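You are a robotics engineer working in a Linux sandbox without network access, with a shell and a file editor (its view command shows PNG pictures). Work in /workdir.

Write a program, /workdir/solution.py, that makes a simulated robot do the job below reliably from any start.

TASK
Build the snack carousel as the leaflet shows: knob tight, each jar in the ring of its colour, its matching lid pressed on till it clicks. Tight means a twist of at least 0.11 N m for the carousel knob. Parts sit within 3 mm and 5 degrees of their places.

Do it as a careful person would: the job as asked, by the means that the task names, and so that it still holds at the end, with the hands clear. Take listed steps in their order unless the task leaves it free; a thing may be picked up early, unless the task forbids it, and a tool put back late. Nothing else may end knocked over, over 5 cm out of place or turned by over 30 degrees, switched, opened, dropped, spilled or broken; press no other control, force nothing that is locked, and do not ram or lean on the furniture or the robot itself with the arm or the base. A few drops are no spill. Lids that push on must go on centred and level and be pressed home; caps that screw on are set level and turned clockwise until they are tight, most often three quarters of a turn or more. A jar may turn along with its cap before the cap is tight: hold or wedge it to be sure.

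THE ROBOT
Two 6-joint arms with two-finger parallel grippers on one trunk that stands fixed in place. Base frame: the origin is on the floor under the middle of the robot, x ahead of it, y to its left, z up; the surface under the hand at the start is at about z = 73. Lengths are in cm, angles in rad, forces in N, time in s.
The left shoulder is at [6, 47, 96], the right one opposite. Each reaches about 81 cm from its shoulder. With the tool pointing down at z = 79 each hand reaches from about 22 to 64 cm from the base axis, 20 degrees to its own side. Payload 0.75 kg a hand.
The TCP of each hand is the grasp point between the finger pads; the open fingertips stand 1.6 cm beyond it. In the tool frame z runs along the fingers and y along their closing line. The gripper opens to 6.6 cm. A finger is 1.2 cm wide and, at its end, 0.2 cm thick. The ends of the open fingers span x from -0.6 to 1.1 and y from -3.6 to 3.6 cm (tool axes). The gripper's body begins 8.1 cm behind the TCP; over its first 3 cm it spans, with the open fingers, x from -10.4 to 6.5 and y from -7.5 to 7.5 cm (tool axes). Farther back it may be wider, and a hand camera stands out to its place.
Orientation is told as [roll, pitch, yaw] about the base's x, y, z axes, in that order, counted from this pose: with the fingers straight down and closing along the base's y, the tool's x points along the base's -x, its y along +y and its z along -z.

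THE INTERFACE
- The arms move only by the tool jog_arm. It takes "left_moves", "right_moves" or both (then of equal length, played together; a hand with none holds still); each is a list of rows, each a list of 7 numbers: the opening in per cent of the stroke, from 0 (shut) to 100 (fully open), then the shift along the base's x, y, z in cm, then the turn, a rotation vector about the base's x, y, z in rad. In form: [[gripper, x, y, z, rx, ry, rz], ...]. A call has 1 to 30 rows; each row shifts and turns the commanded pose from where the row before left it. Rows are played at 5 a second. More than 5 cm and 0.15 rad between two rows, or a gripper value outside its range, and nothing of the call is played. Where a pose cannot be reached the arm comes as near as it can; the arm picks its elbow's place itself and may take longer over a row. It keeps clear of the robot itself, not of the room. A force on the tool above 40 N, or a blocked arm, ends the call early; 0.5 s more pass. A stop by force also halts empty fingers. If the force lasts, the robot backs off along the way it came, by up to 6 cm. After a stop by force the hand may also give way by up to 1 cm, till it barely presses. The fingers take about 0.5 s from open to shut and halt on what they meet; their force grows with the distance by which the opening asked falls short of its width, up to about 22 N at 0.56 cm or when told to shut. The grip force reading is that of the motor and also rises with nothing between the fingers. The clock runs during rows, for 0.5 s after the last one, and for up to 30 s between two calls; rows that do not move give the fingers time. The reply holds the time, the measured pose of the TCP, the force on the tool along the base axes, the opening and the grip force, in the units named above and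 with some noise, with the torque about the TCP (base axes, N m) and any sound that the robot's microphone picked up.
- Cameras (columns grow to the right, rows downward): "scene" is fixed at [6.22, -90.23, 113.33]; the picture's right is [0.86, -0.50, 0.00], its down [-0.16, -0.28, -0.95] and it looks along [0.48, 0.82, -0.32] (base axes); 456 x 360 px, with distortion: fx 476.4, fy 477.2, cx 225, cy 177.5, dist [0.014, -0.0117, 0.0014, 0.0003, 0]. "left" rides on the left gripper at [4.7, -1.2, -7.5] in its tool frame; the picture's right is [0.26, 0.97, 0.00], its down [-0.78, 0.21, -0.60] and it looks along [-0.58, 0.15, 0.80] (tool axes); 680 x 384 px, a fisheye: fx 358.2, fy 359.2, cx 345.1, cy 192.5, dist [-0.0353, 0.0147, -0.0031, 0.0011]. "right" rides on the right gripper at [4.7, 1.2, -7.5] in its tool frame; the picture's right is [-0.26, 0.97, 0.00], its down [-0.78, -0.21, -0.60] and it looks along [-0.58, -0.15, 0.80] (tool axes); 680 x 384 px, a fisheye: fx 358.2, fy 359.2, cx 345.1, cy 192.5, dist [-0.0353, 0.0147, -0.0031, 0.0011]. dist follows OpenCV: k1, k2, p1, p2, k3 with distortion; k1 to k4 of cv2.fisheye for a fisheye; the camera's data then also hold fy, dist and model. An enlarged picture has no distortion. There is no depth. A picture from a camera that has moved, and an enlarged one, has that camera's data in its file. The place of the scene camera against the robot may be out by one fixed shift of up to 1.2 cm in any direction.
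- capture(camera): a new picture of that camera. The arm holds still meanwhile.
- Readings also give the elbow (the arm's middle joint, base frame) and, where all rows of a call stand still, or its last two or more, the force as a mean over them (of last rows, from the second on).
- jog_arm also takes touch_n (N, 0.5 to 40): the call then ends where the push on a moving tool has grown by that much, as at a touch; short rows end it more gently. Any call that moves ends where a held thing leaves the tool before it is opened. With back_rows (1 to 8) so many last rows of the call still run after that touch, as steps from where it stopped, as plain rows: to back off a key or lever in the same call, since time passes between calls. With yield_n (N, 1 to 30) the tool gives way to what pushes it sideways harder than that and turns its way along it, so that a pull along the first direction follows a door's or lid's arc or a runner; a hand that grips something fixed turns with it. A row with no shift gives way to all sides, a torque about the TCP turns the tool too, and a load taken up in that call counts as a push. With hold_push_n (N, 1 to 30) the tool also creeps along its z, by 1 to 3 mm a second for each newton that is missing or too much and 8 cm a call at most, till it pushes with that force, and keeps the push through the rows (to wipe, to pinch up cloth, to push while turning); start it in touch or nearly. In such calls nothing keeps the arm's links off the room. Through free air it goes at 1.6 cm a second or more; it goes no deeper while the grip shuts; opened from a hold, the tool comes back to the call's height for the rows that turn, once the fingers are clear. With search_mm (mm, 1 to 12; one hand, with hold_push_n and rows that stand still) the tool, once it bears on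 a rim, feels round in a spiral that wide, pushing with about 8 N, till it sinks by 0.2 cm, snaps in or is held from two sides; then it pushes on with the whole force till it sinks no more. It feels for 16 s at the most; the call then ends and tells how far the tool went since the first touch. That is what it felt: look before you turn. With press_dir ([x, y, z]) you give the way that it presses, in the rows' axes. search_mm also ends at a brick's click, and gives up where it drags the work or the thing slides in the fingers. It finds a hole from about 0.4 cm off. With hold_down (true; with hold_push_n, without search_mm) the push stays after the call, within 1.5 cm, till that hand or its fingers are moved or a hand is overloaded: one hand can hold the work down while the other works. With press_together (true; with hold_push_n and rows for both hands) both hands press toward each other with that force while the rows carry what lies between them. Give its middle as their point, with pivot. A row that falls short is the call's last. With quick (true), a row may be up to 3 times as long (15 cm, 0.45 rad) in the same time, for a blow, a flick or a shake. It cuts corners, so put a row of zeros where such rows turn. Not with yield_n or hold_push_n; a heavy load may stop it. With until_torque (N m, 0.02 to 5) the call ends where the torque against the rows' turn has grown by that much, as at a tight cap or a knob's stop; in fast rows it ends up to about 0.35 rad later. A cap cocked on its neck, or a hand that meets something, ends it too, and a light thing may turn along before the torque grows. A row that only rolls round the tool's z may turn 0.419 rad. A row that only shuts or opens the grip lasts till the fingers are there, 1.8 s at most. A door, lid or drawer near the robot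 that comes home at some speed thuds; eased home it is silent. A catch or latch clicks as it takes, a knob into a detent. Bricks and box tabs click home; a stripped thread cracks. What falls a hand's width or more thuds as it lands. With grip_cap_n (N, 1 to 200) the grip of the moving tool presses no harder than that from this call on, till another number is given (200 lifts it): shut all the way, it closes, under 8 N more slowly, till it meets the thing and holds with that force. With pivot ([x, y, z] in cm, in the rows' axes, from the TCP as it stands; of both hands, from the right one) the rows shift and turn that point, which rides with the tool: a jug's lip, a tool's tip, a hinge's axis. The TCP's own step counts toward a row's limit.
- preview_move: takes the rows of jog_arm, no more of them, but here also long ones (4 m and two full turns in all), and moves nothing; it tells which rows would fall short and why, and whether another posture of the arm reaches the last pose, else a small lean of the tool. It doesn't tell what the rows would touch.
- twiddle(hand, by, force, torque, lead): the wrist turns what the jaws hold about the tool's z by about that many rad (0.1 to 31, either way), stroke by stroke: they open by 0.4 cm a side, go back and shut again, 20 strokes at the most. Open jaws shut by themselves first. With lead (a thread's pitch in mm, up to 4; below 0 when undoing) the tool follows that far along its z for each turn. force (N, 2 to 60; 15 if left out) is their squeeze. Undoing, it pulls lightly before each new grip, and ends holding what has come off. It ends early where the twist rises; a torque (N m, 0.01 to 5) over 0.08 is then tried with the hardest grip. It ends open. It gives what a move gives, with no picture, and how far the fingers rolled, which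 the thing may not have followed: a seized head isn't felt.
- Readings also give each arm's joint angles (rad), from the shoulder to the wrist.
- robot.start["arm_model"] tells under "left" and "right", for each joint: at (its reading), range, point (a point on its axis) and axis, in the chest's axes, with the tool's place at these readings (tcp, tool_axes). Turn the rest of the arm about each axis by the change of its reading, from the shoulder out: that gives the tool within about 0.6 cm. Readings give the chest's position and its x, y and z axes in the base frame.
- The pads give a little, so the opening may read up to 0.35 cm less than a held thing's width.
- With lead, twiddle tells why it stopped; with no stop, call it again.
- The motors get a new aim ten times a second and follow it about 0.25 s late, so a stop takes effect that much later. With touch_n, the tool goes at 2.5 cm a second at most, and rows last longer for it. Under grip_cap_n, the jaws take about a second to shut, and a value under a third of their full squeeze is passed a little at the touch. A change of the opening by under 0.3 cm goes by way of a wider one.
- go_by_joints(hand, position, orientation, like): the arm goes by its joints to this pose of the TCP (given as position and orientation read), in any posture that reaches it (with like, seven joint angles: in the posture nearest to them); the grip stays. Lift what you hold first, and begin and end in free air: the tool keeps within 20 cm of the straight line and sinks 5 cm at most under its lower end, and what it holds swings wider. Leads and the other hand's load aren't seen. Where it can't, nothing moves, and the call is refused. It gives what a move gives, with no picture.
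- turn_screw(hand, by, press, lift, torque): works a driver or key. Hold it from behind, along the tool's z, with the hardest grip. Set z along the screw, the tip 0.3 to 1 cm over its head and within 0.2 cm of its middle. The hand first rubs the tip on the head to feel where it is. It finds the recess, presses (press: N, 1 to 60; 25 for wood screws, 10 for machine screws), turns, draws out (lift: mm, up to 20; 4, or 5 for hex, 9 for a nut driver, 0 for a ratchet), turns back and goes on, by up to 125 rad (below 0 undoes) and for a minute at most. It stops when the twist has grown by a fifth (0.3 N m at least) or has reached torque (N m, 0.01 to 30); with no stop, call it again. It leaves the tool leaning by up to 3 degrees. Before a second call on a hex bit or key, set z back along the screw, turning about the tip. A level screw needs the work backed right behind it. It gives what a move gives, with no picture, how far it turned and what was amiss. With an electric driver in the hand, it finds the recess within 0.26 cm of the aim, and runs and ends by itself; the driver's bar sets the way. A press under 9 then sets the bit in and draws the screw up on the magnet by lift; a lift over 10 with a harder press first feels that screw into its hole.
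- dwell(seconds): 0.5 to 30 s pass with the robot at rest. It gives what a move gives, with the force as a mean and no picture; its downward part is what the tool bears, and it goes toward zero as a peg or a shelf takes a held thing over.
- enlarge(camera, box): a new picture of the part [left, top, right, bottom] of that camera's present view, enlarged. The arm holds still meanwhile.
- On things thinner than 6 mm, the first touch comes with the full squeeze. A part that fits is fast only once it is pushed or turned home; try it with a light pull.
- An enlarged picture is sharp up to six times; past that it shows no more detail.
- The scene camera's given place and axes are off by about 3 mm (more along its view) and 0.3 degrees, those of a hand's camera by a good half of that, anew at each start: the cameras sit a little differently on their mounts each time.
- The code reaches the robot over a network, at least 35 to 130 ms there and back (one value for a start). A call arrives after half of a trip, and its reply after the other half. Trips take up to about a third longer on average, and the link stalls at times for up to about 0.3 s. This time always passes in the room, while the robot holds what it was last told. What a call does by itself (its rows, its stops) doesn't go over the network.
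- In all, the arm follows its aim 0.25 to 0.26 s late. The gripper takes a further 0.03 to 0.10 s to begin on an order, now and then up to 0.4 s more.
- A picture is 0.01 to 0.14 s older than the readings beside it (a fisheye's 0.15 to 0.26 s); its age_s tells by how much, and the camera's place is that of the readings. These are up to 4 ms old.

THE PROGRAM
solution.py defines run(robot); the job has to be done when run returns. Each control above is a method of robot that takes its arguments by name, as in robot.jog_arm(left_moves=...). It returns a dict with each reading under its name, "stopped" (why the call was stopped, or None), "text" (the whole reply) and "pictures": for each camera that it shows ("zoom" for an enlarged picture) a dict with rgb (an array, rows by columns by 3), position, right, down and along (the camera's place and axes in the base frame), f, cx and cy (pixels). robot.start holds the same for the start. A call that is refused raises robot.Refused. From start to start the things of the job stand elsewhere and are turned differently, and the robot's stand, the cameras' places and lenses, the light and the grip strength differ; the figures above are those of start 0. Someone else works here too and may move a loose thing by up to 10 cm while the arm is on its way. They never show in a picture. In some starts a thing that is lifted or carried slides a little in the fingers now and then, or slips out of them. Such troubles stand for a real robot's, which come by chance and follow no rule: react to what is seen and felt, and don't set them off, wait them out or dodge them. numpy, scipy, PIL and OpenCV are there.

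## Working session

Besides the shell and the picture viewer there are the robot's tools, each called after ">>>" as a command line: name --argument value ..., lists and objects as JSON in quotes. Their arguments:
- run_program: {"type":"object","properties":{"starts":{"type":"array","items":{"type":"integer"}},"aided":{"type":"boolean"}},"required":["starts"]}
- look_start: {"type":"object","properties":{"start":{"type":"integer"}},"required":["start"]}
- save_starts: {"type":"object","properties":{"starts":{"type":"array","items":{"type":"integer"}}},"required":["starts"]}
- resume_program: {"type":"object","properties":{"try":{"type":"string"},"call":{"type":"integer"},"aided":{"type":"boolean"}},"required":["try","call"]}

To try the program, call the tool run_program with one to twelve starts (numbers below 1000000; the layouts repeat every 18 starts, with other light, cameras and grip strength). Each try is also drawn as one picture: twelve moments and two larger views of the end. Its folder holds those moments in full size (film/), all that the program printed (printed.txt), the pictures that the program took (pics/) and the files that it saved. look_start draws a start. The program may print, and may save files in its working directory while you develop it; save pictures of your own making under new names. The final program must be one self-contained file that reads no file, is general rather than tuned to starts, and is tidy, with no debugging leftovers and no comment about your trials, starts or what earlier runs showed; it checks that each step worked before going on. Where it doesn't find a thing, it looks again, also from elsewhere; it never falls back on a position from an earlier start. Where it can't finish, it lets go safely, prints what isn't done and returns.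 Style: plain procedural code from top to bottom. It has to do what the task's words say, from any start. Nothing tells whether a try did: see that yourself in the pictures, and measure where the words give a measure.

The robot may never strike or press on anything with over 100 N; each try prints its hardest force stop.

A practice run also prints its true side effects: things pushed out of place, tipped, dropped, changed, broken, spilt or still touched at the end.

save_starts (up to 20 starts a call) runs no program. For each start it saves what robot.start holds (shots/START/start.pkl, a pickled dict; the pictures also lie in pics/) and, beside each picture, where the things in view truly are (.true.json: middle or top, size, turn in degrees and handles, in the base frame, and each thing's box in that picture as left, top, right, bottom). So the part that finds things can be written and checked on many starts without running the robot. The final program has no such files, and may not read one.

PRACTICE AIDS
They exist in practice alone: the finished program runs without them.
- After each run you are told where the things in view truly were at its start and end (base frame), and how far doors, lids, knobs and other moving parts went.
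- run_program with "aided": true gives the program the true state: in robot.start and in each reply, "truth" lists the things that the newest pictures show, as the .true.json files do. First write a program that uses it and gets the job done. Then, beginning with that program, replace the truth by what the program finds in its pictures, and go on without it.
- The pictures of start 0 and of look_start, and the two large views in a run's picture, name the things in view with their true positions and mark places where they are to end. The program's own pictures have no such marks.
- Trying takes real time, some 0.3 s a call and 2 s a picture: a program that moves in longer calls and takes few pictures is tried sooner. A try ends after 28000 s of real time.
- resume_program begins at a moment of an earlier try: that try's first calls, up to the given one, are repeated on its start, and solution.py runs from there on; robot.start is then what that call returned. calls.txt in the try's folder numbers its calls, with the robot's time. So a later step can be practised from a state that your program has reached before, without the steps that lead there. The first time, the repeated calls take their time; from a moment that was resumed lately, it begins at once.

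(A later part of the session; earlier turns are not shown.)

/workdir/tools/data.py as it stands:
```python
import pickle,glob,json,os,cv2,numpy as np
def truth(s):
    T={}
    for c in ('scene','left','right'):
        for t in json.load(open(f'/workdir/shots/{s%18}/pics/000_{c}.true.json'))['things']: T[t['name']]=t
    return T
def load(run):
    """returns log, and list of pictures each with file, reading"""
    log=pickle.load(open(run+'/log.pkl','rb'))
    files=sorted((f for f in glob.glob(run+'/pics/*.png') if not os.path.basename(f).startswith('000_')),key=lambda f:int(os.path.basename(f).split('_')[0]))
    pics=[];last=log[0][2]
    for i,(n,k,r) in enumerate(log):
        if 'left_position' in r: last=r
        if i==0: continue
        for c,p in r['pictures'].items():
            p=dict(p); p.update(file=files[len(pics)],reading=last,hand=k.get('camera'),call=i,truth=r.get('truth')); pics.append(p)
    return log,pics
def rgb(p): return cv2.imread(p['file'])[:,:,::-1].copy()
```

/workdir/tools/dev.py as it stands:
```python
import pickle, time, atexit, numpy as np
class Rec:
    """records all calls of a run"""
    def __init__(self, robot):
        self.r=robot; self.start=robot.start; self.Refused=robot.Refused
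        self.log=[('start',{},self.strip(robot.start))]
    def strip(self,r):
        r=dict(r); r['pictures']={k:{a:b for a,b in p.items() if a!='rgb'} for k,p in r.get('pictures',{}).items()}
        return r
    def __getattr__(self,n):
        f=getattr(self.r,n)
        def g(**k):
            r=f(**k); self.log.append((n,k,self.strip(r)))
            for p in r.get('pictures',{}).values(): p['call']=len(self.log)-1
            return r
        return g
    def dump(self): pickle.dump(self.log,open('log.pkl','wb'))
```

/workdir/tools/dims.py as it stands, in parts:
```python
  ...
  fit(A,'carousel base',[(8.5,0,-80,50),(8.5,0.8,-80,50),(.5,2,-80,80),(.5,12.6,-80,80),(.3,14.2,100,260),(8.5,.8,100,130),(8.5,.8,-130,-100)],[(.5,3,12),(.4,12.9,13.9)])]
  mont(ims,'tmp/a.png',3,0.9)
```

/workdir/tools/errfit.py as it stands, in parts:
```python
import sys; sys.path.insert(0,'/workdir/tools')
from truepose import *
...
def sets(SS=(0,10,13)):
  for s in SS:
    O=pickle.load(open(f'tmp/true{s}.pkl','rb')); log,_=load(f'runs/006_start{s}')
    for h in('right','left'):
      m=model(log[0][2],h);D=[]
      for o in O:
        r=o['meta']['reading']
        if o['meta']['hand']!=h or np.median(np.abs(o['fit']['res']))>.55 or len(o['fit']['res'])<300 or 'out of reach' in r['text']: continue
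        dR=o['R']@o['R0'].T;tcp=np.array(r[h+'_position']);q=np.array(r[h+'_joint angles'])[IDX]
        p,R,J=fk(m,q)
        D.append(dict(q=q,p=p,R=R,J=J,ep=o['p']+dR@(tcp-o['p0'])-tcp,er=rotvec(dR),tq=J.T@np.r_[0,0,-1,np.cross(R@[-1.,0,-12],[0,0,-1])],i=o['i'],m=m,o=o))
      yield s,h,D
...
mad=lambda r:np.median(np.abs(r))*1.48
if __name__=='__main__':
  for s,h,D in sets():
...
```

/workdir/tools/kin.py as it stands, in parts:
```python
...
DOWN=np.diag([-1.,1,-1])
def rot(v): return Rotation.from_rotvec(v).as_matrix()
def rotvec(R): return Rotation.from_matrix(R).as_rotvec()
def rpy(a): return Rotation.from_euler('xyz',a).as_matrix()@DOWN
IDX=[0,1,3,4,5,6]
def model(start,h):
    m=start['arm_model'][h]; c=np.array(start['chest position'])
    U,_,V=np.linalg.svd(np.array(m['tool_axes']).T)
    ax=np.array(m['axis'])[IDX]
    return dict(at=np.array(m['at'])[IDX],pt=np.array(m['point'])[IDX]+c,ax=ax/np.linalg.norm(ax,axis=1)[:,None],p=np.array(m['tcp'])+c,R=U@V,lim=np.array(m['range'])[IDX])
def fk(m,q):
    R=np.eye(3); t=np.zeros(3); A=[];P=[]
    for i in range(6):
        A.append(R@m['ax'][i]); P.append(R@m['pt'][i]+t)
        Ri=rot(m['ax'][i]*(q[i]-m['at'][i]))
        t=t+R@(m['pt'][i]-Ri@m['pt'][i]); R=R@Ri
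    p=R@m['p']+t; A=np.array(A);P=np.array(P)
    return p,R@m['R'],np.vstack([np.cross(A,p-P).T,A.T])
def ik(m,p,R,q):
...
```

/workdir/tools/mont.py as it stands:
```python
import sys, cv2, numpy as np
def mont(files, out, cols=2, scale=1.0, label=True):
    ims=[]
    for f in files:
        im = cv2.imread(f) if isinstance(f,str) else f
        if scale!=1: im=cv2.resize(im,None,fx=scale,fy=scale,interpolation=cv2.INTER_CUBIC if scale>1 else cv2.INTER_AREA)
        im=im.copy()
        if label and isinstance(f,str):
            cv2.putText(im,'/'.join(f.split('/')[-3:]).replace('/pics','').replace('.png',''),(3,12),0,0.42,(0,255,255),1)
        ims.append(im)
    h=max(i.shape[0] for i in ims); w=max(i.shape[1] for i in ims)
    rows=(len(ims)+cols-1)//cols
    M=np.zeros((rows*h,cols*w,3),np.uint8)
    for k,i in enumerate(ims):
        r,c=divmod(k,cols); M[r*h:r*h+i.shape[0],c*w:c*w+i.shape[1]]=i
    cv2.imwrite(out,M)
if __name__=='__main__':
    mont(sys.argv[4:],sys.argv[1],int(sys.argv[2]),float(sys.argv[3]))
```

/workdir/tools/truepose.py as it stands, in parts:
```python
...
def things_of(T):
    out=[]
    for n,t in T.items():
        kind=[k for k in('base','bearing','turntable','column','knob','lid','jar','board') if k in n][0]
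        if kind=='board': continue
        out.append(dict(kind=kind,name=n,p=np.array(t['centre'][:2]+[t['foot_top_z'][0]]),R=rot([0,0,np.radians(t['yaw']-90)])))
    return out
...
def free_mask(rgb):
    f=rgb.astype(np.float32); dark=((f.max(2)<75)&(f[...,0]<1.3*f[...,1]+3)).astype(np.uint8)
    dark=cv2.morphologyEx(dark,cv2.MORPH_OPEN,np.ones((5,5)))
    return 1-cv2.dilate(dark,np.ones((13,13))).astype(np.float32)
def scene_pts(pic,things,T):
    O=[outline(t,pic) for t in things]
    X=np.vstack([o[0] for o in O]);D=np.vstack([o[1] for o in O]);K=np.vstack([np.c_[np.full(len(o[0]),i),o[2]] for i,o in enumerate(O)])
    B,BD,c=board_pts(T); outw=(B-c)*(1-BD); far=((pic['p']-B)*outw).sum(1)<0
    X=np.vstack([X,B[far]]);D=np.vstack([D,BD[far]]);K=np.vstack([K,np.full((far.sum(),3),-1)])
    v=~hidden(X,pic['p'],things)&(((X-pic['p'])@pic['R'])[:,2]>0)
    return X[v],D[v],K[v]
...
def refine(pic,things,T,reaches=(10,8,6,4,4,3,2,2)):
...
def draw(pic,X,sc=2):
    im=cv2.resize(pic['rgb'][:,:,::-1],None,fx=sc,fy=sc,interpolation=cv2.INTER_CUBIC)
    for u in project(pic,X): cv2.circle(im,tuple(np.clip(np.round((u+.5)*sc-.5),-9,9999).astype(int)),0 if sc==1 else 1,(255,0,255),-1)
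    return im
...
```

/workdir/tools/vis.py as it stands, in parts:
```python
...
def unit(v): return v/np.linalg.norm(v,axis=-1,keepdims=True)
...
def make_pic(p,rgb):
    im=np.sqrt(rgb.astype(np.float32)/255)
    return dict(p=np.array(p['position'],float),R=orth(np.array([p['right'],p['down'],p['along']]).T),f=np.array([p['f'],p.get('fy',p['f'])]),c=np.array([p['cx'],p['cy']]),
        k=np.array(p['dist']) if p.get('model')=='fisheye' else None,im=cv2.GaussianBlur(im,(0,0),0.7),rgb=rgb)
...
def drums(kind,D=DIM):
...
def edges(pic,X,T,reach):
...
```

```bash
cd /workdir
cat > tools/dims2.py <<'EOF'
import sys; sys.path.insert(0,'/workdir/tools')
from truepose import *
import vis, collections
np.set_printoptions(precision=3,suppress=True,linewidth=200)
def passs(reach,show=False,redo=False):
    acc=collections.defaultdict(list);ims=[]
    for s in (0,10,13):
        O=pickle.load(open(f'tmp/true{s}.pkl','rb'));T=truth(s);things=things_of(T)
        for o in O:
            if o['i']%43>26 or np.median(np.abs(o['fit']['res']))>.55 or len(o['fit']['res'])<300: continue
            pic=make_pic(o['meta'],rgb(o['meta']));pic['free']=free_mask(pic['rgb']);pic['p']=o['p'];pic['R']=o['R']
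            if redo: o['fit']=refine(pic,things,T,(4,3,2,2));o['p']=pic['p'];o['R']=pic['R']
            X,D,K=scene_pts(pic,things,T);ok,off,b,G,uv,n=edges(pic,X,D,reach)
            if show and s==0 and o['i'] in(69,26): ims.append(draw(pic,X)[:560,200:1100])
            for x,k,f,g in zip(X[ok],K[ok],off[ok],G[ok]):
                if k[0]<0: continue
                th=things[k[0]];d=drums(th['kind'])[k[1]];c=th['R']@[d[0],d[1],0];r=x-th['p']-c;r[2]=0
                acc[th['kind'],min(int(k[1]),2),int(k[2])].append([g@unit(r),g[2],g@c/7,g@np.cross([0,0,1],c)/7,f])
        if redo: pickle.dump(O,open(f'tmp/true{s}.pkl','wb'))
    for k in sorted(acc):
        a=np.array(acc[k]);A=a[:,:4];y=a[:,4];w=np.ones(len(y))
        for i in range(30):
            x=np.linalg.solve((A.T*w)@A+30*np.eye(4),(A.T*w)@y);r=y-A@x;w=1/(1+(r/.5)**2)
        print(k,len(y),x,round(np.median(abs(r)),2))
    if show: mont(ims,'tmp/a.png',2,1)
if __name__=='__main__': passs(4,True)
EOF
python3 tools/dims2.py
```

```text
('base', 0, 0) 5300 [-0.003 -0.012  0.     0.   ] 0.21
('base', 0, 1) 2363 [-0.038  0.054  0.     0.   ] 0.19
('base', 0, 4) 46 [-0.026  0.     0.     0.   ] 0.17
('base', 1, 0) 201 [-0.014  0.019  0.     0.   ] 0.46
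('base', 1, 1) 165 [-0.049  0.066  0.     0.   ] 0.19
('base', 1, 4) 1575 [-0.021 -0.     0.     0.   ] 0.33
('base', 2, 0) 186 [-0.052 -0.052  0.     0.   ] 0.46
('base', 2, 1) 95 [0.047 0.001 0.    0.   ] 0.78
('base', 2, 4) 148 [0.017 0.    0.    0.   ] 0.45
('bearing', 0, 0) 1256 [ 0.003 -0.042  0.     0.   ] 0.2
('bearing', 0, 1) 531 [-0.084 -0.064  0.     0.   ] 0.68
('bearing', 0, 2) 81 [ 0.134 -0.138  0.     0.   ] 1.39
('bearing', 0, 3) 93 [-0.021 -0.002  0.     0.   ] 0.18
('bearing', 0, 4) 72 [-0.008 -0.     0.     0.   ] 0.22
('column', 0, 0) 708 [-0.01  -0.047  0.     0.   ] 0.34
('column', 0, 1) 380 [-0.01  0.06  0.    0.  ] 0.22
('column', 0, 4) 878 [-0.024  0.     0.     0.   ] 0.32
('jar', 0, 0) 5076 [-0.017  0.035  0.     0.   ] 0.5
('jar', 0, 1) 3689 [-0.028  0.156  0.     0.   ] 0.26
('jar', 0, 4) 1582 [-0.051 -0.     0.     0.   ] 0.4
('jar', 1, 0) 7445 [0.032 0.004 0.    0.   ] 0.35
('jar', 1, 1) 4230 [ 0.003 -0.004  0.     0.   ] 0.34
('knob', 0, 1) 220 [0.006 0.032 0.    0.   ] 0.17
('knob', 0, 4) 16 [0.014 0.    0.    0.   ] 0.19
('knob', 1, 0) 840 [-0.006 -0.052  0.     0.   ] 0.44
('knob', 1, 1) 420 [-0.072 -0.047  0.     0.   ] 0.39
('knob', 1, 4) 50 [-0.021  0.     0.     0.   ] 0.35
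('knob', 2, 0) 702 [0.034 0.007 0.    0.   ] 0.37
('knob', 2, 1) 325 [0.021 0.143 0.    0.   ] 0.31
('lid', 0, 0) 9187 [-0.014 -0.05   0.     0.   ] 0.31
('lid', 0, 1) 4055 [-0.014  0.107  0.     0.   ] 0.21
('lid', 0, 4) 572 [-0.01 -0.    0.    0.  ] 0.27
('lid', 1, 0) 2673 [ 0.014 -0.037  0.     0.   ] 0.56
('lid', 1, 1) 1289 [0.002 0.227 0.    0.   ] 0.21
('lid', 1, 4) 607 [ 0.021 -0.     0.     0.   ] 0.24
('turntable', 0, 0) 6345 [-0.018  0.033  0.     0.   ] 0.25
('turntable', 0, 1) 2576 [-0.02   0.353  0.     0.   ] 0.33
('turntable', 1, 0) 1059 [-0.006 -0.098  0.     0.   ] 0.25
('turntable', 1, 1) 510 [-0.032  0.123  0.     0.   ] 0.2
('turntable', 1, 4) 546 [-0.03  0.    0.    0.  ] 0.5
('turntable', 2, 0) 11039 [ 0.002 -0.003  0.03  -0.021] 0.36
('turntable', 2, 1) 4867 [ 0.041  0.118  0.051 -0.017] 0.19
('turntable', 2, 2) 3548 [-0.002  0.108  0.047 -0.014] 0.17
('turntable', 2, 3) 3878 [-0.026 -0.297  0.046 -0.016] 0.29
('turntable', 2, 4) 483 [ 0.04   0.     0.042 -0.014] 0.24
```

View /workdir/tmp/a.png

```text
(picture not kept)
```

```bash
cd /workdir
cat > solution.py <<'EOF'
import sys; sys.path.insert(0,'/workdir/tools')
from dev import Rec
from kin import *
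import pickle
def run(robot):
    robot=Rec(robot); out=[]
    cmd={h:(np.array(robot.start[h+'_position']),rpy(robot.start[h+'_orientation'])) for h in('left','right')}
    def play(h,poses,g=100):
        rows=[]
        for p,R in poses:
            rows.append([g,*(p-cmd[h][0]),*rotvec(R@cmd[h][1].T)]); cmd[h]=(p,R)
        return robot.jog_arm(**{h+'_moves':rows})
    def go(h,p,R):
        p0,R0=cmd[h];dp=np.array(p)-p0; dr=rotvec(R@R0.T)
        n=int(max(np.linalg.norm(dp)/3,np.linalg.norm(dr)/.12))+1
        return play(h,[(p0+dp*k/n,rot(dr*k/n)@R0) for k in range(1,n+1)])
    rng=np.random.default_rng(0)
    for h,s in(('left',1),('right',-1)):
        m=model(robot.start,h)
        go('right' if s==1 else 'left',[32,-s*35,100],DOWN)
        r=go(h,[47,s*3,95],rpy([0,-.52,-s*.82]))
        Q=lambda r:np.array(r[h+'_joint angles'])[IDX]
        q0=ik(m,*cmd[h],Q(r)); qc=q0.copy()
        for mode in ('step','ramp','dither1','dither2'):
          for i in range(22 if mode[0]!='d' else 12):
            qt=q0+rng.normal(0,.02,6); qb=Q(r)
            A=np.array([.008,.012,.025,.012,.01,.012])
            seq={'step':[qt,qt],'ramp':[qc+(qt-qc)*k for k in(.4,.7,.88,.96,1,1)],
              'dither1':[qt+A*k for k in(2.2,-2.2,1.9,-1.7,1.5,-1.3,1.15,-1,.85,-.7,0,0)],
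              'dither2':[qt+A*k for k in(1.7,1.7,-1.4,-1.4,1.2,1.2,-1,-1,.8,.8,-.6,-.6,0,0)]}[mode]
            r=play(h,[fk(m,q)[:2] for q in seq]); qc=qt
            out.append((h,mode,qt,qb,Q(r),np.array(r[h+'_position'])-cmd[h][0],fk(m,Q(r))[2].T@np.r_[np.array(r[h+'_ft_force'])/100,r[h+'_moment']]))
    pickle.dump(out,open('fr.pkl','wb'))
    robot.dump()
EOF
```

```text
(no output)
```

>>> run_program --starts '[0,10]' --aided true

```text
start 0: the program crashed; ended at 68 s after 47 calls; force stops 0; side effects: none; picture: runs/008_start0/film.png
truly, at the start (base frame, cm): carousel base middle [47.0, 0.0, 81.0], turned -90.0 degrees; bearing ring middle [28.8, -2.6, 74.3], turned 178.0 degrees; carousel turntable middle [48.0, 24.5, 75.8], turned -65.0 degrees; carousel column middle [29.5, 22.6, 76.9], turned 38.0 degrees; red snack jar middle [56.7, -21.2, 77.4], turned -23.0 degrees; yellow snack jar middle [72.6, -31.0, 76.5], turned 151.0 degrees; green snack jar middle [58.0, -44.8, 76.5], turned -94.0 degrees; blue snack jar middle [46.5, -21.4, 77.4], turned 105.0 degrees; purple snack jar middle [58.4, -33.7, 77.4], turned -86.0 degrees; carousel knob middle [30.8, 34.0, 75.5], turned 76.0 degrees; red jar lid middle [34.5, -24.2, 75.2], turned 13.0 degrees; yellow jar lid middle [46.6, -29.8, 75.2], turned 112.0 degrees; green jar lid middle [36.2, -35.2, 75.2], turned -108.0 degrees; blue jar lid middle [41.3, -44.6, 74.3], turned 83.0 degrees; purple jar lid middle [35.0, -16.4, 75.2], turned 177.0 degrees; carousel board middle [43.5, 0.0, 73.4], turned -90.0 degrees
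truly, at the end (base frame, cm): carousel base middle [47.0, 0.0, 81.0], turned -90.0 degrees; bearing ring middle [28.8, -2.6, 74.3], turned 178.0 degrees; carousel turntable middle [48.0, 24.5, 75.8], turned -65.0 degrees; carousel column middle [29.5, 22.6, 76.9], turned 38.0 degrees; red snack jar middle [56.7, -21.2, 77.4], turned -23.0 degrees; yellow snack jar middle [72.6, -31.0, 76.5], turned 151.0 degrees; green snack jar middle [58.0, -44.8, 76.5], turned -94.0 degrees; blue snack jar middle [46.5, -21.4, 77.4], turned 105.0 degrees; purple snack jar middle [58.4, -33.7, 77.4], turned -86.0 degrees; carousel knob middle [30.8, 34.0, 75.5], turned 76.0 degrees; red jar lid middle [34.5, -24.2, 75.2], turned 13.0 degrees; yellow jar lid middle [46.6, -29.8, 75.2], turned 112.0 degrees; green jar lid middle [36.2, -35.2, 75.2], turned -108.0 degrees; blue jar lid middle [41.3, -44.6, 74.3], turned 83.0 degrees; purple jar lid middle [35.0, -16.4, 75.2], turned 177.0 degrees; carousel board middle [43.5, 0.0, 73.4], turned -90.0 degrees
Traceback (most recent call last):
  File "solution.py", line 31, in run
    r=play(h,[fk(m,q)[:2] for q in seq]); qc=qt
  File "solution.py", line 12, in play
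    return robot.jog_arm(**{h+'_moves':rows})
           ~~~~~~~~~~~~~^^^^^^^^^^^^^^^^^^^^^
  File "/workdir/tools/dev.py", line 13, in g
    r=f(**k); self.log.append((n,k,self.strip(r)))
Refused: row 2 steps farther than a row can; nothing moved

start 10: the program crashed; ended at 63 s after 47 calls; force stops 0; side effects: none; picture: runs/008_start10/film.png
truly, at the start (base frame, cm): carousel base middle [47.0, 0.0, 81.0], turned -90.0 degrees; bearing ring middle [28.1, 18.5, 74.3], turned -113.0 degrees; carousel turntable middle [49.5, 28.8, 75.8], turned 176.0 degrees; carousel column middle [33.1, 5.3, 76.9], turned 25.0 degrees; red snack jar middle [36.4, -36.6, 77.4], turned -94.0 degrees; yellow snack jar middle [27.9, -28.7, 77.4], turned -100.0 degrees; green snack jar middle [65.1, -25.9, 76.5], turned -92.0 degrees; blue snack jar middle [47.3, -25.2, 77.4], turned -78.0 degrees; purple snack jar middle [51.1, -33.8, 77.4], turned -31.0 degrees; carousel knob middle [28.8, 28.1, 75.5], turned -6.0 degrees; red jar lid middle [27.9, -5.9, 75.2], turned -113.0 degrees; yellow jar lid middle [36.0, -26.6, 75.2], turned 75.0 degrees; green jar lid middle [49.3, -45.2, 74.3], turned 132.0 degrees; blue jar lid middle [68.5, -40.9, 74.3], turned 7.0 degrees; purple jar lid middle [28.8, -17.8, 75.2], turned -110.0 degrees; carousel board middle [43.5, 0.0, 73.4], turned -90.0 degrees
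truly, at the end (base frame, cm): carousel base middle [47.0, 0.0, 81.0], turned -90.0 degrees; bearing ring middle [28.1, 18.5, 74.3], turned -113.0 degrees; carousel turntable middle [49.5, 28.8, 75.8], turned 176.0 degrees; carousel column middle [33.1, 5.3, 76.9], turned 25.0 degrees; red snack jar middle [36.4, -36.6, 77.4], turned -94.0 degrees; yellow snack jar middle [27.9, -28.7, 77.4], turned -100.0 degrees; green snack jar middle [65.1, -25.9, 76.5], turned -92.0 degrees; blue snack jar middle [47.3, -25.2, 77.4], turned -78.0 degrees; purple snack jar middle [51.1, -33.8, 77.4], turned -31.0 degrees; carousel knob middle [28.8, 28.1, 75.5], turned -6.0 degrees; red jar lid middle [27.9, -5.9, 75.2], turned -113.0 degrees; yellow jar lid middle [36.0, -26.6, 75.2], turned 75.0 degrees; green jar lid middle [49.3, -45.2, 74.3], turned 132.0 degrees; blue jar lid middle [68.5, -40.9, 74.3], turned 7.0 degrees; purple jar lid middle [28.8, -17.8, 75.2], turned -110.0 degrees; carousel board middle [43.5, 0.0, 73.4], turned -90.0 degrees
Traceback (most recent call last):
  File "solution.py", line 31, in run
    r=play(h,[fk(m,q)[:2] for q in seq]); qc=qt
  File "solution.py", line 12, in play
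    return robot.jog_arm(**{h+'_moves':rows})
           ~~~~~~~~~~~~~^^^^^^^^^^^^^^^^^^^^^
  File "/workdir/tools/dev.py", line 13, in g
    r=f(**k); self.log.append((n,k,self.strip(r)))
Refused: row 2 steps farther than a row can; nothing moved
```

```bash
cd /workdir && python3 - <<'EOF'
import pickle,glob,numpy as np
np.set_printoptions(precision=2,suppress=True,linewidth=200)
for f in sorted(glob.glob('runs/*/fr.pkl')):
  O=pickle.load(open(f,'rb'))
  for h in('left','right'):
    print(f,h)
    for mode in ('step','ramp','dither1','dither2'):
        S=[o for o in O if o[0]==h and o[1]==mode]
        E=np.array([o[2]-o[4] for o in S])*1000;D=np.array([o[4]-o[3] for o in S])*1000
        if mode[0]!='d': print('  ',mode,' | '.join('%.1f(%.1f) %.1f(%.1f)'%(E[D[:,j]>3,j].mean(),E[D[:,j]>3,j].std(),E[D[:,j]<-3,j].mean(),E[D[:,j]<-3,j].std()) for j in range(6)))
        else: print('  ',mode,E.mean(0),E.std(0),'xyz',np.mean([o[5] for o in S],0),np.std([o[5] for o in S],0))
    S=[o for o in O if o[0]==h];E=np.array([o[2]-o[4] for o in S]);T=np.array([o[6] for o in S])
    print('   kp',[np.polyfit(E[:,j],T[:,j],1).round(2).tolist() for j in range(6)])
EOF
```

```text
(no output)
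```

```bash
cd /workdir && python3 - <<'EOF'
s=open('solution.py').read()
s=s.replace("A=np.array([.008,.012,.025,.012,.01,.012])","A=np.std([o[2]-o[4] for o in out if o[0]==h and o[1]=='ramp'],0)*[1,1,-1,1,1,1] if mode[0]=='d' else 0")
s=s.replace("rng.normal(0,.02,6)","rng.uniform(-.025,.025,6)*[1,.7,1,1,1,1]")
s=s.replace("'step':[qt,qt]","'step':[(qt+qc)/2,qt,qt]").replace("(2.2,-2.2,1.9,-1.7,1.5","(0,1.5").replace("(1.7,1.7,-1.4","(0,1.5,1.5,-1.4")
open('solution.py','w').write(s)
EOF
cat > tmp/fr.py <<'EOF'
import pickle,glob,numpy as np
np.set_printoptions(precision=2,suppress=True,linewidth=200)
for f in sorted(glob.glob('runs/*/fr.pkl')):
  O=pickle.load(open(f,'rb'))
  for h in('left','right'):
    print(f,h)
    for mode in ('step','ramp','dither1','dither2'):
        S=[o for o in O if o[0]==h and o[1]==mode]
        E=np.array([o[2]-o[4] for o in S])*1000;D=np.array([o[4]-o[3] for o in S])*1000
        if mode[0]!='d': print('  ',mode,' | '.join('%.1f(%.1f) %.1f(%.1f)'%(E[D[:,j]>3,j].mean(),E[D[:,j]>3,j].std(),E[D[:,j]<-3,j].mean(),E[D[:,j]<-3,j].std()) for j in range(6)))
        else: print('  ',mode,E.mean(0),E.std(0),'xyz',np.mean([o[5] for o in S],0),np.std([o[5] for o in S],0))
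    S=[o for o in O if o[0]==h];E=np.array([o[2]-o[4] for o in S]);T=np.array([o[6] for o in S])
    print('   kp',[np.polyfit(E[:,j],T[:,j],1).round(2).tolist() for j in range(6)])
EOF
```

```text
(no output)
```

>>> run_program --starts '[0,10]' --aided true

```text
start 0: the program ran to its end; ended at 291 s after 140 calls; force stops 0; side effects: none; picture: runs/009_start0/film.png
truly, at the start (base frame, cm): carousel base middle [47.0, 0.0, 81.0], turned -90.0 degrees; bearing ring middle [28.8, -2.6, 74.3], turned 178.0 degrees; carousel turntable middle [48.0, 24.5, 75.8], turned -65.0 degrees; carousel column middle [29.5, 22.6, 76.9], turned 38.0 degrees; red snack jar middle [56.7, -21.2, 77.4], turned -23.0 degrees; yellow snack jar middle [72.6, -31.0, 76.5], turned 151.0 degrees; green snack jar middle [58.0, -44.8, 76.5], turned -94.0 degrees; blue snack jar middle [46.5, -21.4, 77.4], turned 105.0 degrees; purple snack jar middle [58.4, -33.7, 77.4], turned -86.0 degrees; carousel knob middle [30.8, 34.0, 75.5], turned 76.0 degrees; red jar lid middle [34.5, -24.2, 75.2], turned 13.0 degrees; yellow jar lid middle [46.6, -29.8, 75.2], turned 112.0 degrees; green jar lid middle [36.2, -35.2, 75.2], turned -108.0 degrees; blue jar lid middle [41.3, -44.6, 74.3], turned 83.0 degrees; purple jar lid middle [35.0, -16.4, 75.2], turned 177.0 degrees; carousel board middle [43.5, 0.0, 73.4], turned -90.0 degrees
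truly, at the end (base frame, cm): carousel base middle [47.0, 0.0, 81.0], turned -90.0 degrees; bearing ring middle [28.8, -2.6, 74.3], turned 178.0 degrees; carousel turntable middle [48.0, 24.5, 75.8], turned -65.0 degrees; carousel column middle [29.5, 22.6, 76.9], turned 38.0 degrees; red snack jar middle [56.7, -21.2, 77.4], turned -23.0 degrees; yellow snack jar middle [72.6, -31.0, 76.5], turned 151.0 degrees; green snack jar middle [58.0, -44.8, 76.5], turned -94.0 degrees; blue snack jar middle [46.5, -21.4, 77.4], turned 105.0 degrees; purple snack jar middle [58.4, -33.7, 77.4], turned -86.0 degrees; carousel knob middle [30.8, 34.0, 75.5], turned 76.0 degrees; red jar lid middle [34.5, -24.2, 75.2], turned 13.0 degrees; yellow jar lid middle [46.6, -29.8, 75.2], turned 112.0 degrees; green jar lid middle [36.2, -35.2, 75.2], turned -108.0 degrees; blue jar lid middle [41.3, -44.6, 74.3], turned 83.0 degrees; purple jar lid middle [35.0, -16.4, 75.2], turned 177.0 degrees; carousel board middle [43.5, 0.0, 73.4], turned -90.0 degrees

start 10: the program ran to its end; ended at 278 s after 140 calls; force stops 0; side effects: none; picture: runs/009_start10/film.png
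truly, at the start (base frame, cm): carousel base middle [47.0, 0.0, 81.0], turned -90.0 degrees; bearing ring middle [28.1, 18.5, 74.3], turned -113.0 degrees; carousel turntable middle [49.5, 28.8, 75.8], turned 176.0 degrees; carousel column middle [33.1, 5.3, 76.9], turned 25.0 degrees; red snack jar middle [36.4, -36.6, 77.4], turned -94.0 degrees; yellow snack jar middle [27.9, -28.7, 77.4], turned -100.0 degrees; green snack jar middle [65.1, -25.9, 76.5], turned -92.0 degrees; blue snack jar middle [47.3, -25.2, 77.4], turned -78.0 degrees; purple snack jar middle [51.1, -33.8, 77.4], turned -31.0 degrees; carousel knob middle [28.8, 28.1, 75.5], turned -6.0 degrees; red jar lid middle [27.9, -5.9, 75.2], turned -113.0 degrees; yellow jar lid middle [36.0, -26.6, 75.2], turned 75.0 degrees; green jar lid middle [49.3, -45.2, 74.3], turned 132.0 degrees; blue jar lid middle [68.5, -40.9, 74.3], turned 7.0 degrees; purple jar lid middle [28.8, -17.8, 75.2], turned -110.0 degrees; carousel board middle [43.5, 0.0, 73.4], turned -90.0 degrees
truly, at the end (base frame, cm): carousel base middle [47.0, 0.0, 81.0], turned -90.0 degrees; bearing ring middle [28.1, 18.5, 74.3], turned -113.0 degrees; carousel turntable middle [49.5, 28.8, 75.8], turned 176.0 degrees; carousel column middle [33.1, 5.3, 76.9], turned 25.0 degrees; red snack jar middle [36.4, -36.6, 77.4], turned -94.0 degrees; yellow snack jar middle [27.9, -28.7, 77.4], turned -100.0 degrees; green snack jar middle [65.1, -25.9, 76.5], turned -92.0 degrees; blue snack jar middle [47.3, -25.2, 77.4], turned -78.0 degrees; purple snack jar middle [51.1, -33.8, 77.4], turned -31.0 degrees; carousel knob middle [28.8, 28.1, 75.5], turned -6.0 degrees; red jar lid middle [27.9, -5.9, 75.2], turned -113.0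 degrees; yellow jar lid middle [36.0, -26.6, 75.2], turned 75.0 degrees; green jar lid middle [49.3, -45.2, 74.3], turned 132.0 degrees; blue jar lid middle [68.5, -40.9, 74.3], turned 7.0 degrees; purple jar lid middle [28.8, -17.8, 75.2], turned -110.0 degrees; carousel board middle [43.5, 0.0, 73.4], turned -90.0 degrees
```

```bash
cd /workdir && python3 tmp/fr.py 2>/dev/null
```

```text
runs/009_start0/fr.pkl left
   step 11.6(1.7) 4.5(1.5) | -3.7(1.7) nan(nan) | 7.3(4.1) -3.6(5.2) | -28.4(3.6) -30.0(3.0) | -5.9(4.0) -6.3(2.5) | 28.8(2.5) 23.7(4.5)
   ramp 12.3(1.7) 2.9(1.4) | -2.6(3.4) -26.6(0.0) | 6.9(2.2) -2.2(4.1) | -26.7(2.3) -28.2(3.6) | -4.1(5.0) -7.9(3.1) | 28.0(3.5) 21.6(4.5)
   dither1 [  6.85 -18.44   5.4  -27.26  -6.99  26.24] [2.36 6.95 3.24 3.13 4.7  3.66] xyz [ 0.    0.02 -0.98] [0.13 0.13 0.41]
   dither2 [  8.15 -18.45   9.43 -28.83  -8.66  27.1 ] [1.39 3.78 2.49 3.58 2.63 3.75] xyz [ 0.09  0.02 -0.83] [0.05 0.07 0.19]
   kp [[-37.91, 0.22], [-52.2, -0.51], [-166.16, 0.69], [-6.92, -0.21], [-116.59, -0.91], [-5.23, 0.14]]
runs/009_start0/fr.pkl right
   step 10.3(1.9) 0.4(2.3) | 6.3(0.9) -21.6(0.0) | -4.6(4.9) -22.6(2.4) | -18.7(3.1) -22.8(3.0) | 3.9(3.0) -0.3(4.0) | 21.1(3.8) 12.7(4.5)
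   ramp 10.4(0.8) -1.4(1.3) | 5.7(0.0) -20.6(0.0) | -8.9(1.3) -19.4(3.5) | -18.9(2.8) -21.2(4.0) | 3.1(3.4) 1.2(3.7) | 19.3(4.2) 14.1(4.0)
   dither1 [  2.15  -7.83 -13.99 -20.93   4.51  15.42] [2.29 7.21 3.44 3.34 3.49 3.65] xyz [-0.3  -0.07 -0.99] [0.09 0.11 0.43]
   dither2 [  5.96  -9.62 -14.6  -20.     4.22  16.64] [1.28 3.18 2.54 2.53 3.41 3.17] xyz [-0.16 -0.22 -1.1 ] [0.11 0.05 0.19]
   kp [[-49.36, 0.19], [-47.48, -0.18], [-225.37, -3.26], [-10.05, -0.22], [-135.59, 0.4], [-6.65, 0.11]]
runs/009_start10/fr.pkl left
   step 14.5(1.2) 5.6(1.5) | 9.6(0.3) nan(nan) | -6.0(2.9) -17.3(4.8) | -31.5(3.1) -34.7(3.2) | -5.8(3.9) -11.5(1.9) | 33.9(3.6) 29.4(4.2)
   ramp 15.8(0.9) 3.9(1.4) | 6.6(2.9) -20.1(0.0) | -6.9(2.9) -12.9(1.9) | -32.2(2.6) -32.6(2.3) | -9.1(4.9) -8.8(5.3) | 34.8(4.0) 29.8(4.5)
   dither1 [  9.88  -8.43  -9.41 -34.    -8.29  33.91] [2.3  7.15 3.5  3.14 2.94 3.  ] xyz [-0.19  0.34 -0.93] [0.15 0.11 0.4 ]
   dither2 [ 11.42  -8.43  -4.63 -35.15 -11.54  34.94] [1.12 3.54 1.8  2.52 3.37 3.74] xyz [-0.12  0.34 -0.77] [0.06 0.06 0.2 ]
   kp [[-42.02, 0.42], [-61.13, -0.28], [-205.68, -2.18], [-11.86, -0.41], [-65.75, -0.86], [-3.45, 0.11]]
runs/009_start10/fr.pkl right
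   step 9.1(1.5) 0.1(1.5) | -4.3(1.6) -28.7(0.0) | 4.1(3.0) -4.6(5.9) | -19.8(3.4) -23.5(2.3) | -1.1(3.3) -4.1(3.0) | 21.6(1.7) 14.4(4.7)
   ramp 9.7(1.2) -0.0(1.7) | -7.4(0.0) -28.7(0.0) | 2.1(3.9) -6.7(4.8) | -21.9(4.9) -23.4(4.5) | 1.2(4.5) -3.3(4.9) | 22.2(4.5) 15.3(5.0)
   dither1 [  1.34 -15.34  -1.52 -18.91   0.02  15.72] [1.23 7.5  2.89 3.09 3.63 2.28] xyz [-0.2   0.08 -0.99] [0.08 0.06 0.46]
   dither2 [  3.49 -15.8   -3.38 -19.47   1.81  16.35] [1.24 4.89 2.33 2.71 2.89 1.83] xyz [-0.11 -0.02 -1.06] [0.07 0.06 0.25]
   kp [[-37.0, 0.11], [-56.88, -0.53], [-160.32, -0.27], [-4.18, -0.1], [-108.71, -0.14], [-6.56, 0.11]]
```

```bash
cd /workdir && python3 - <<'EOF'
import sys; sys.path.insert(0,'/workdir/tools')
import pickle,numpy as np,cv2
from mont import mont
def plot(ys,title,rng):
    im=np.full((190,300,3),255,np.uint8)
    for y,c in zip(ys,((200,0,0),(0,0,220))):
        m=np.median(y)
        pts=np.c_[10+280*np.arange(len(y))/len(y),np.clip(100-85*(y-m)/rng,15,188)].astype(np.int32)
        cv2.polylines(im,[pts],False,c)
    cv2.putText(im,f'{title} +-{rng}',(2,11),0,.4,(0,0,0)); cv2.rectangle(im,(0,0),(299,189),(0,0,0))
    return im
ims=[]
for f in('runs/009_start0/fr.pkl','runs/009_start10/fr.pkl'):
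  O=pickle.load(open(f,'rb'))
  for h in('left','right'):
    S=[o for o in O if o[0]==h];E=np.array([o[2]-o[4] for o in S])*1000;T=np.array([o[6] for o in S])*1000
    for j,kp in enumerate([43,55,200,10,100,10]): ims.append(plot([E[:,j],-T[:,j]/kp],f'{h} j{j}',25))
mont(ims[:18],'tmp/a.png',6,1)
EOF
```

```text
(no output)
```

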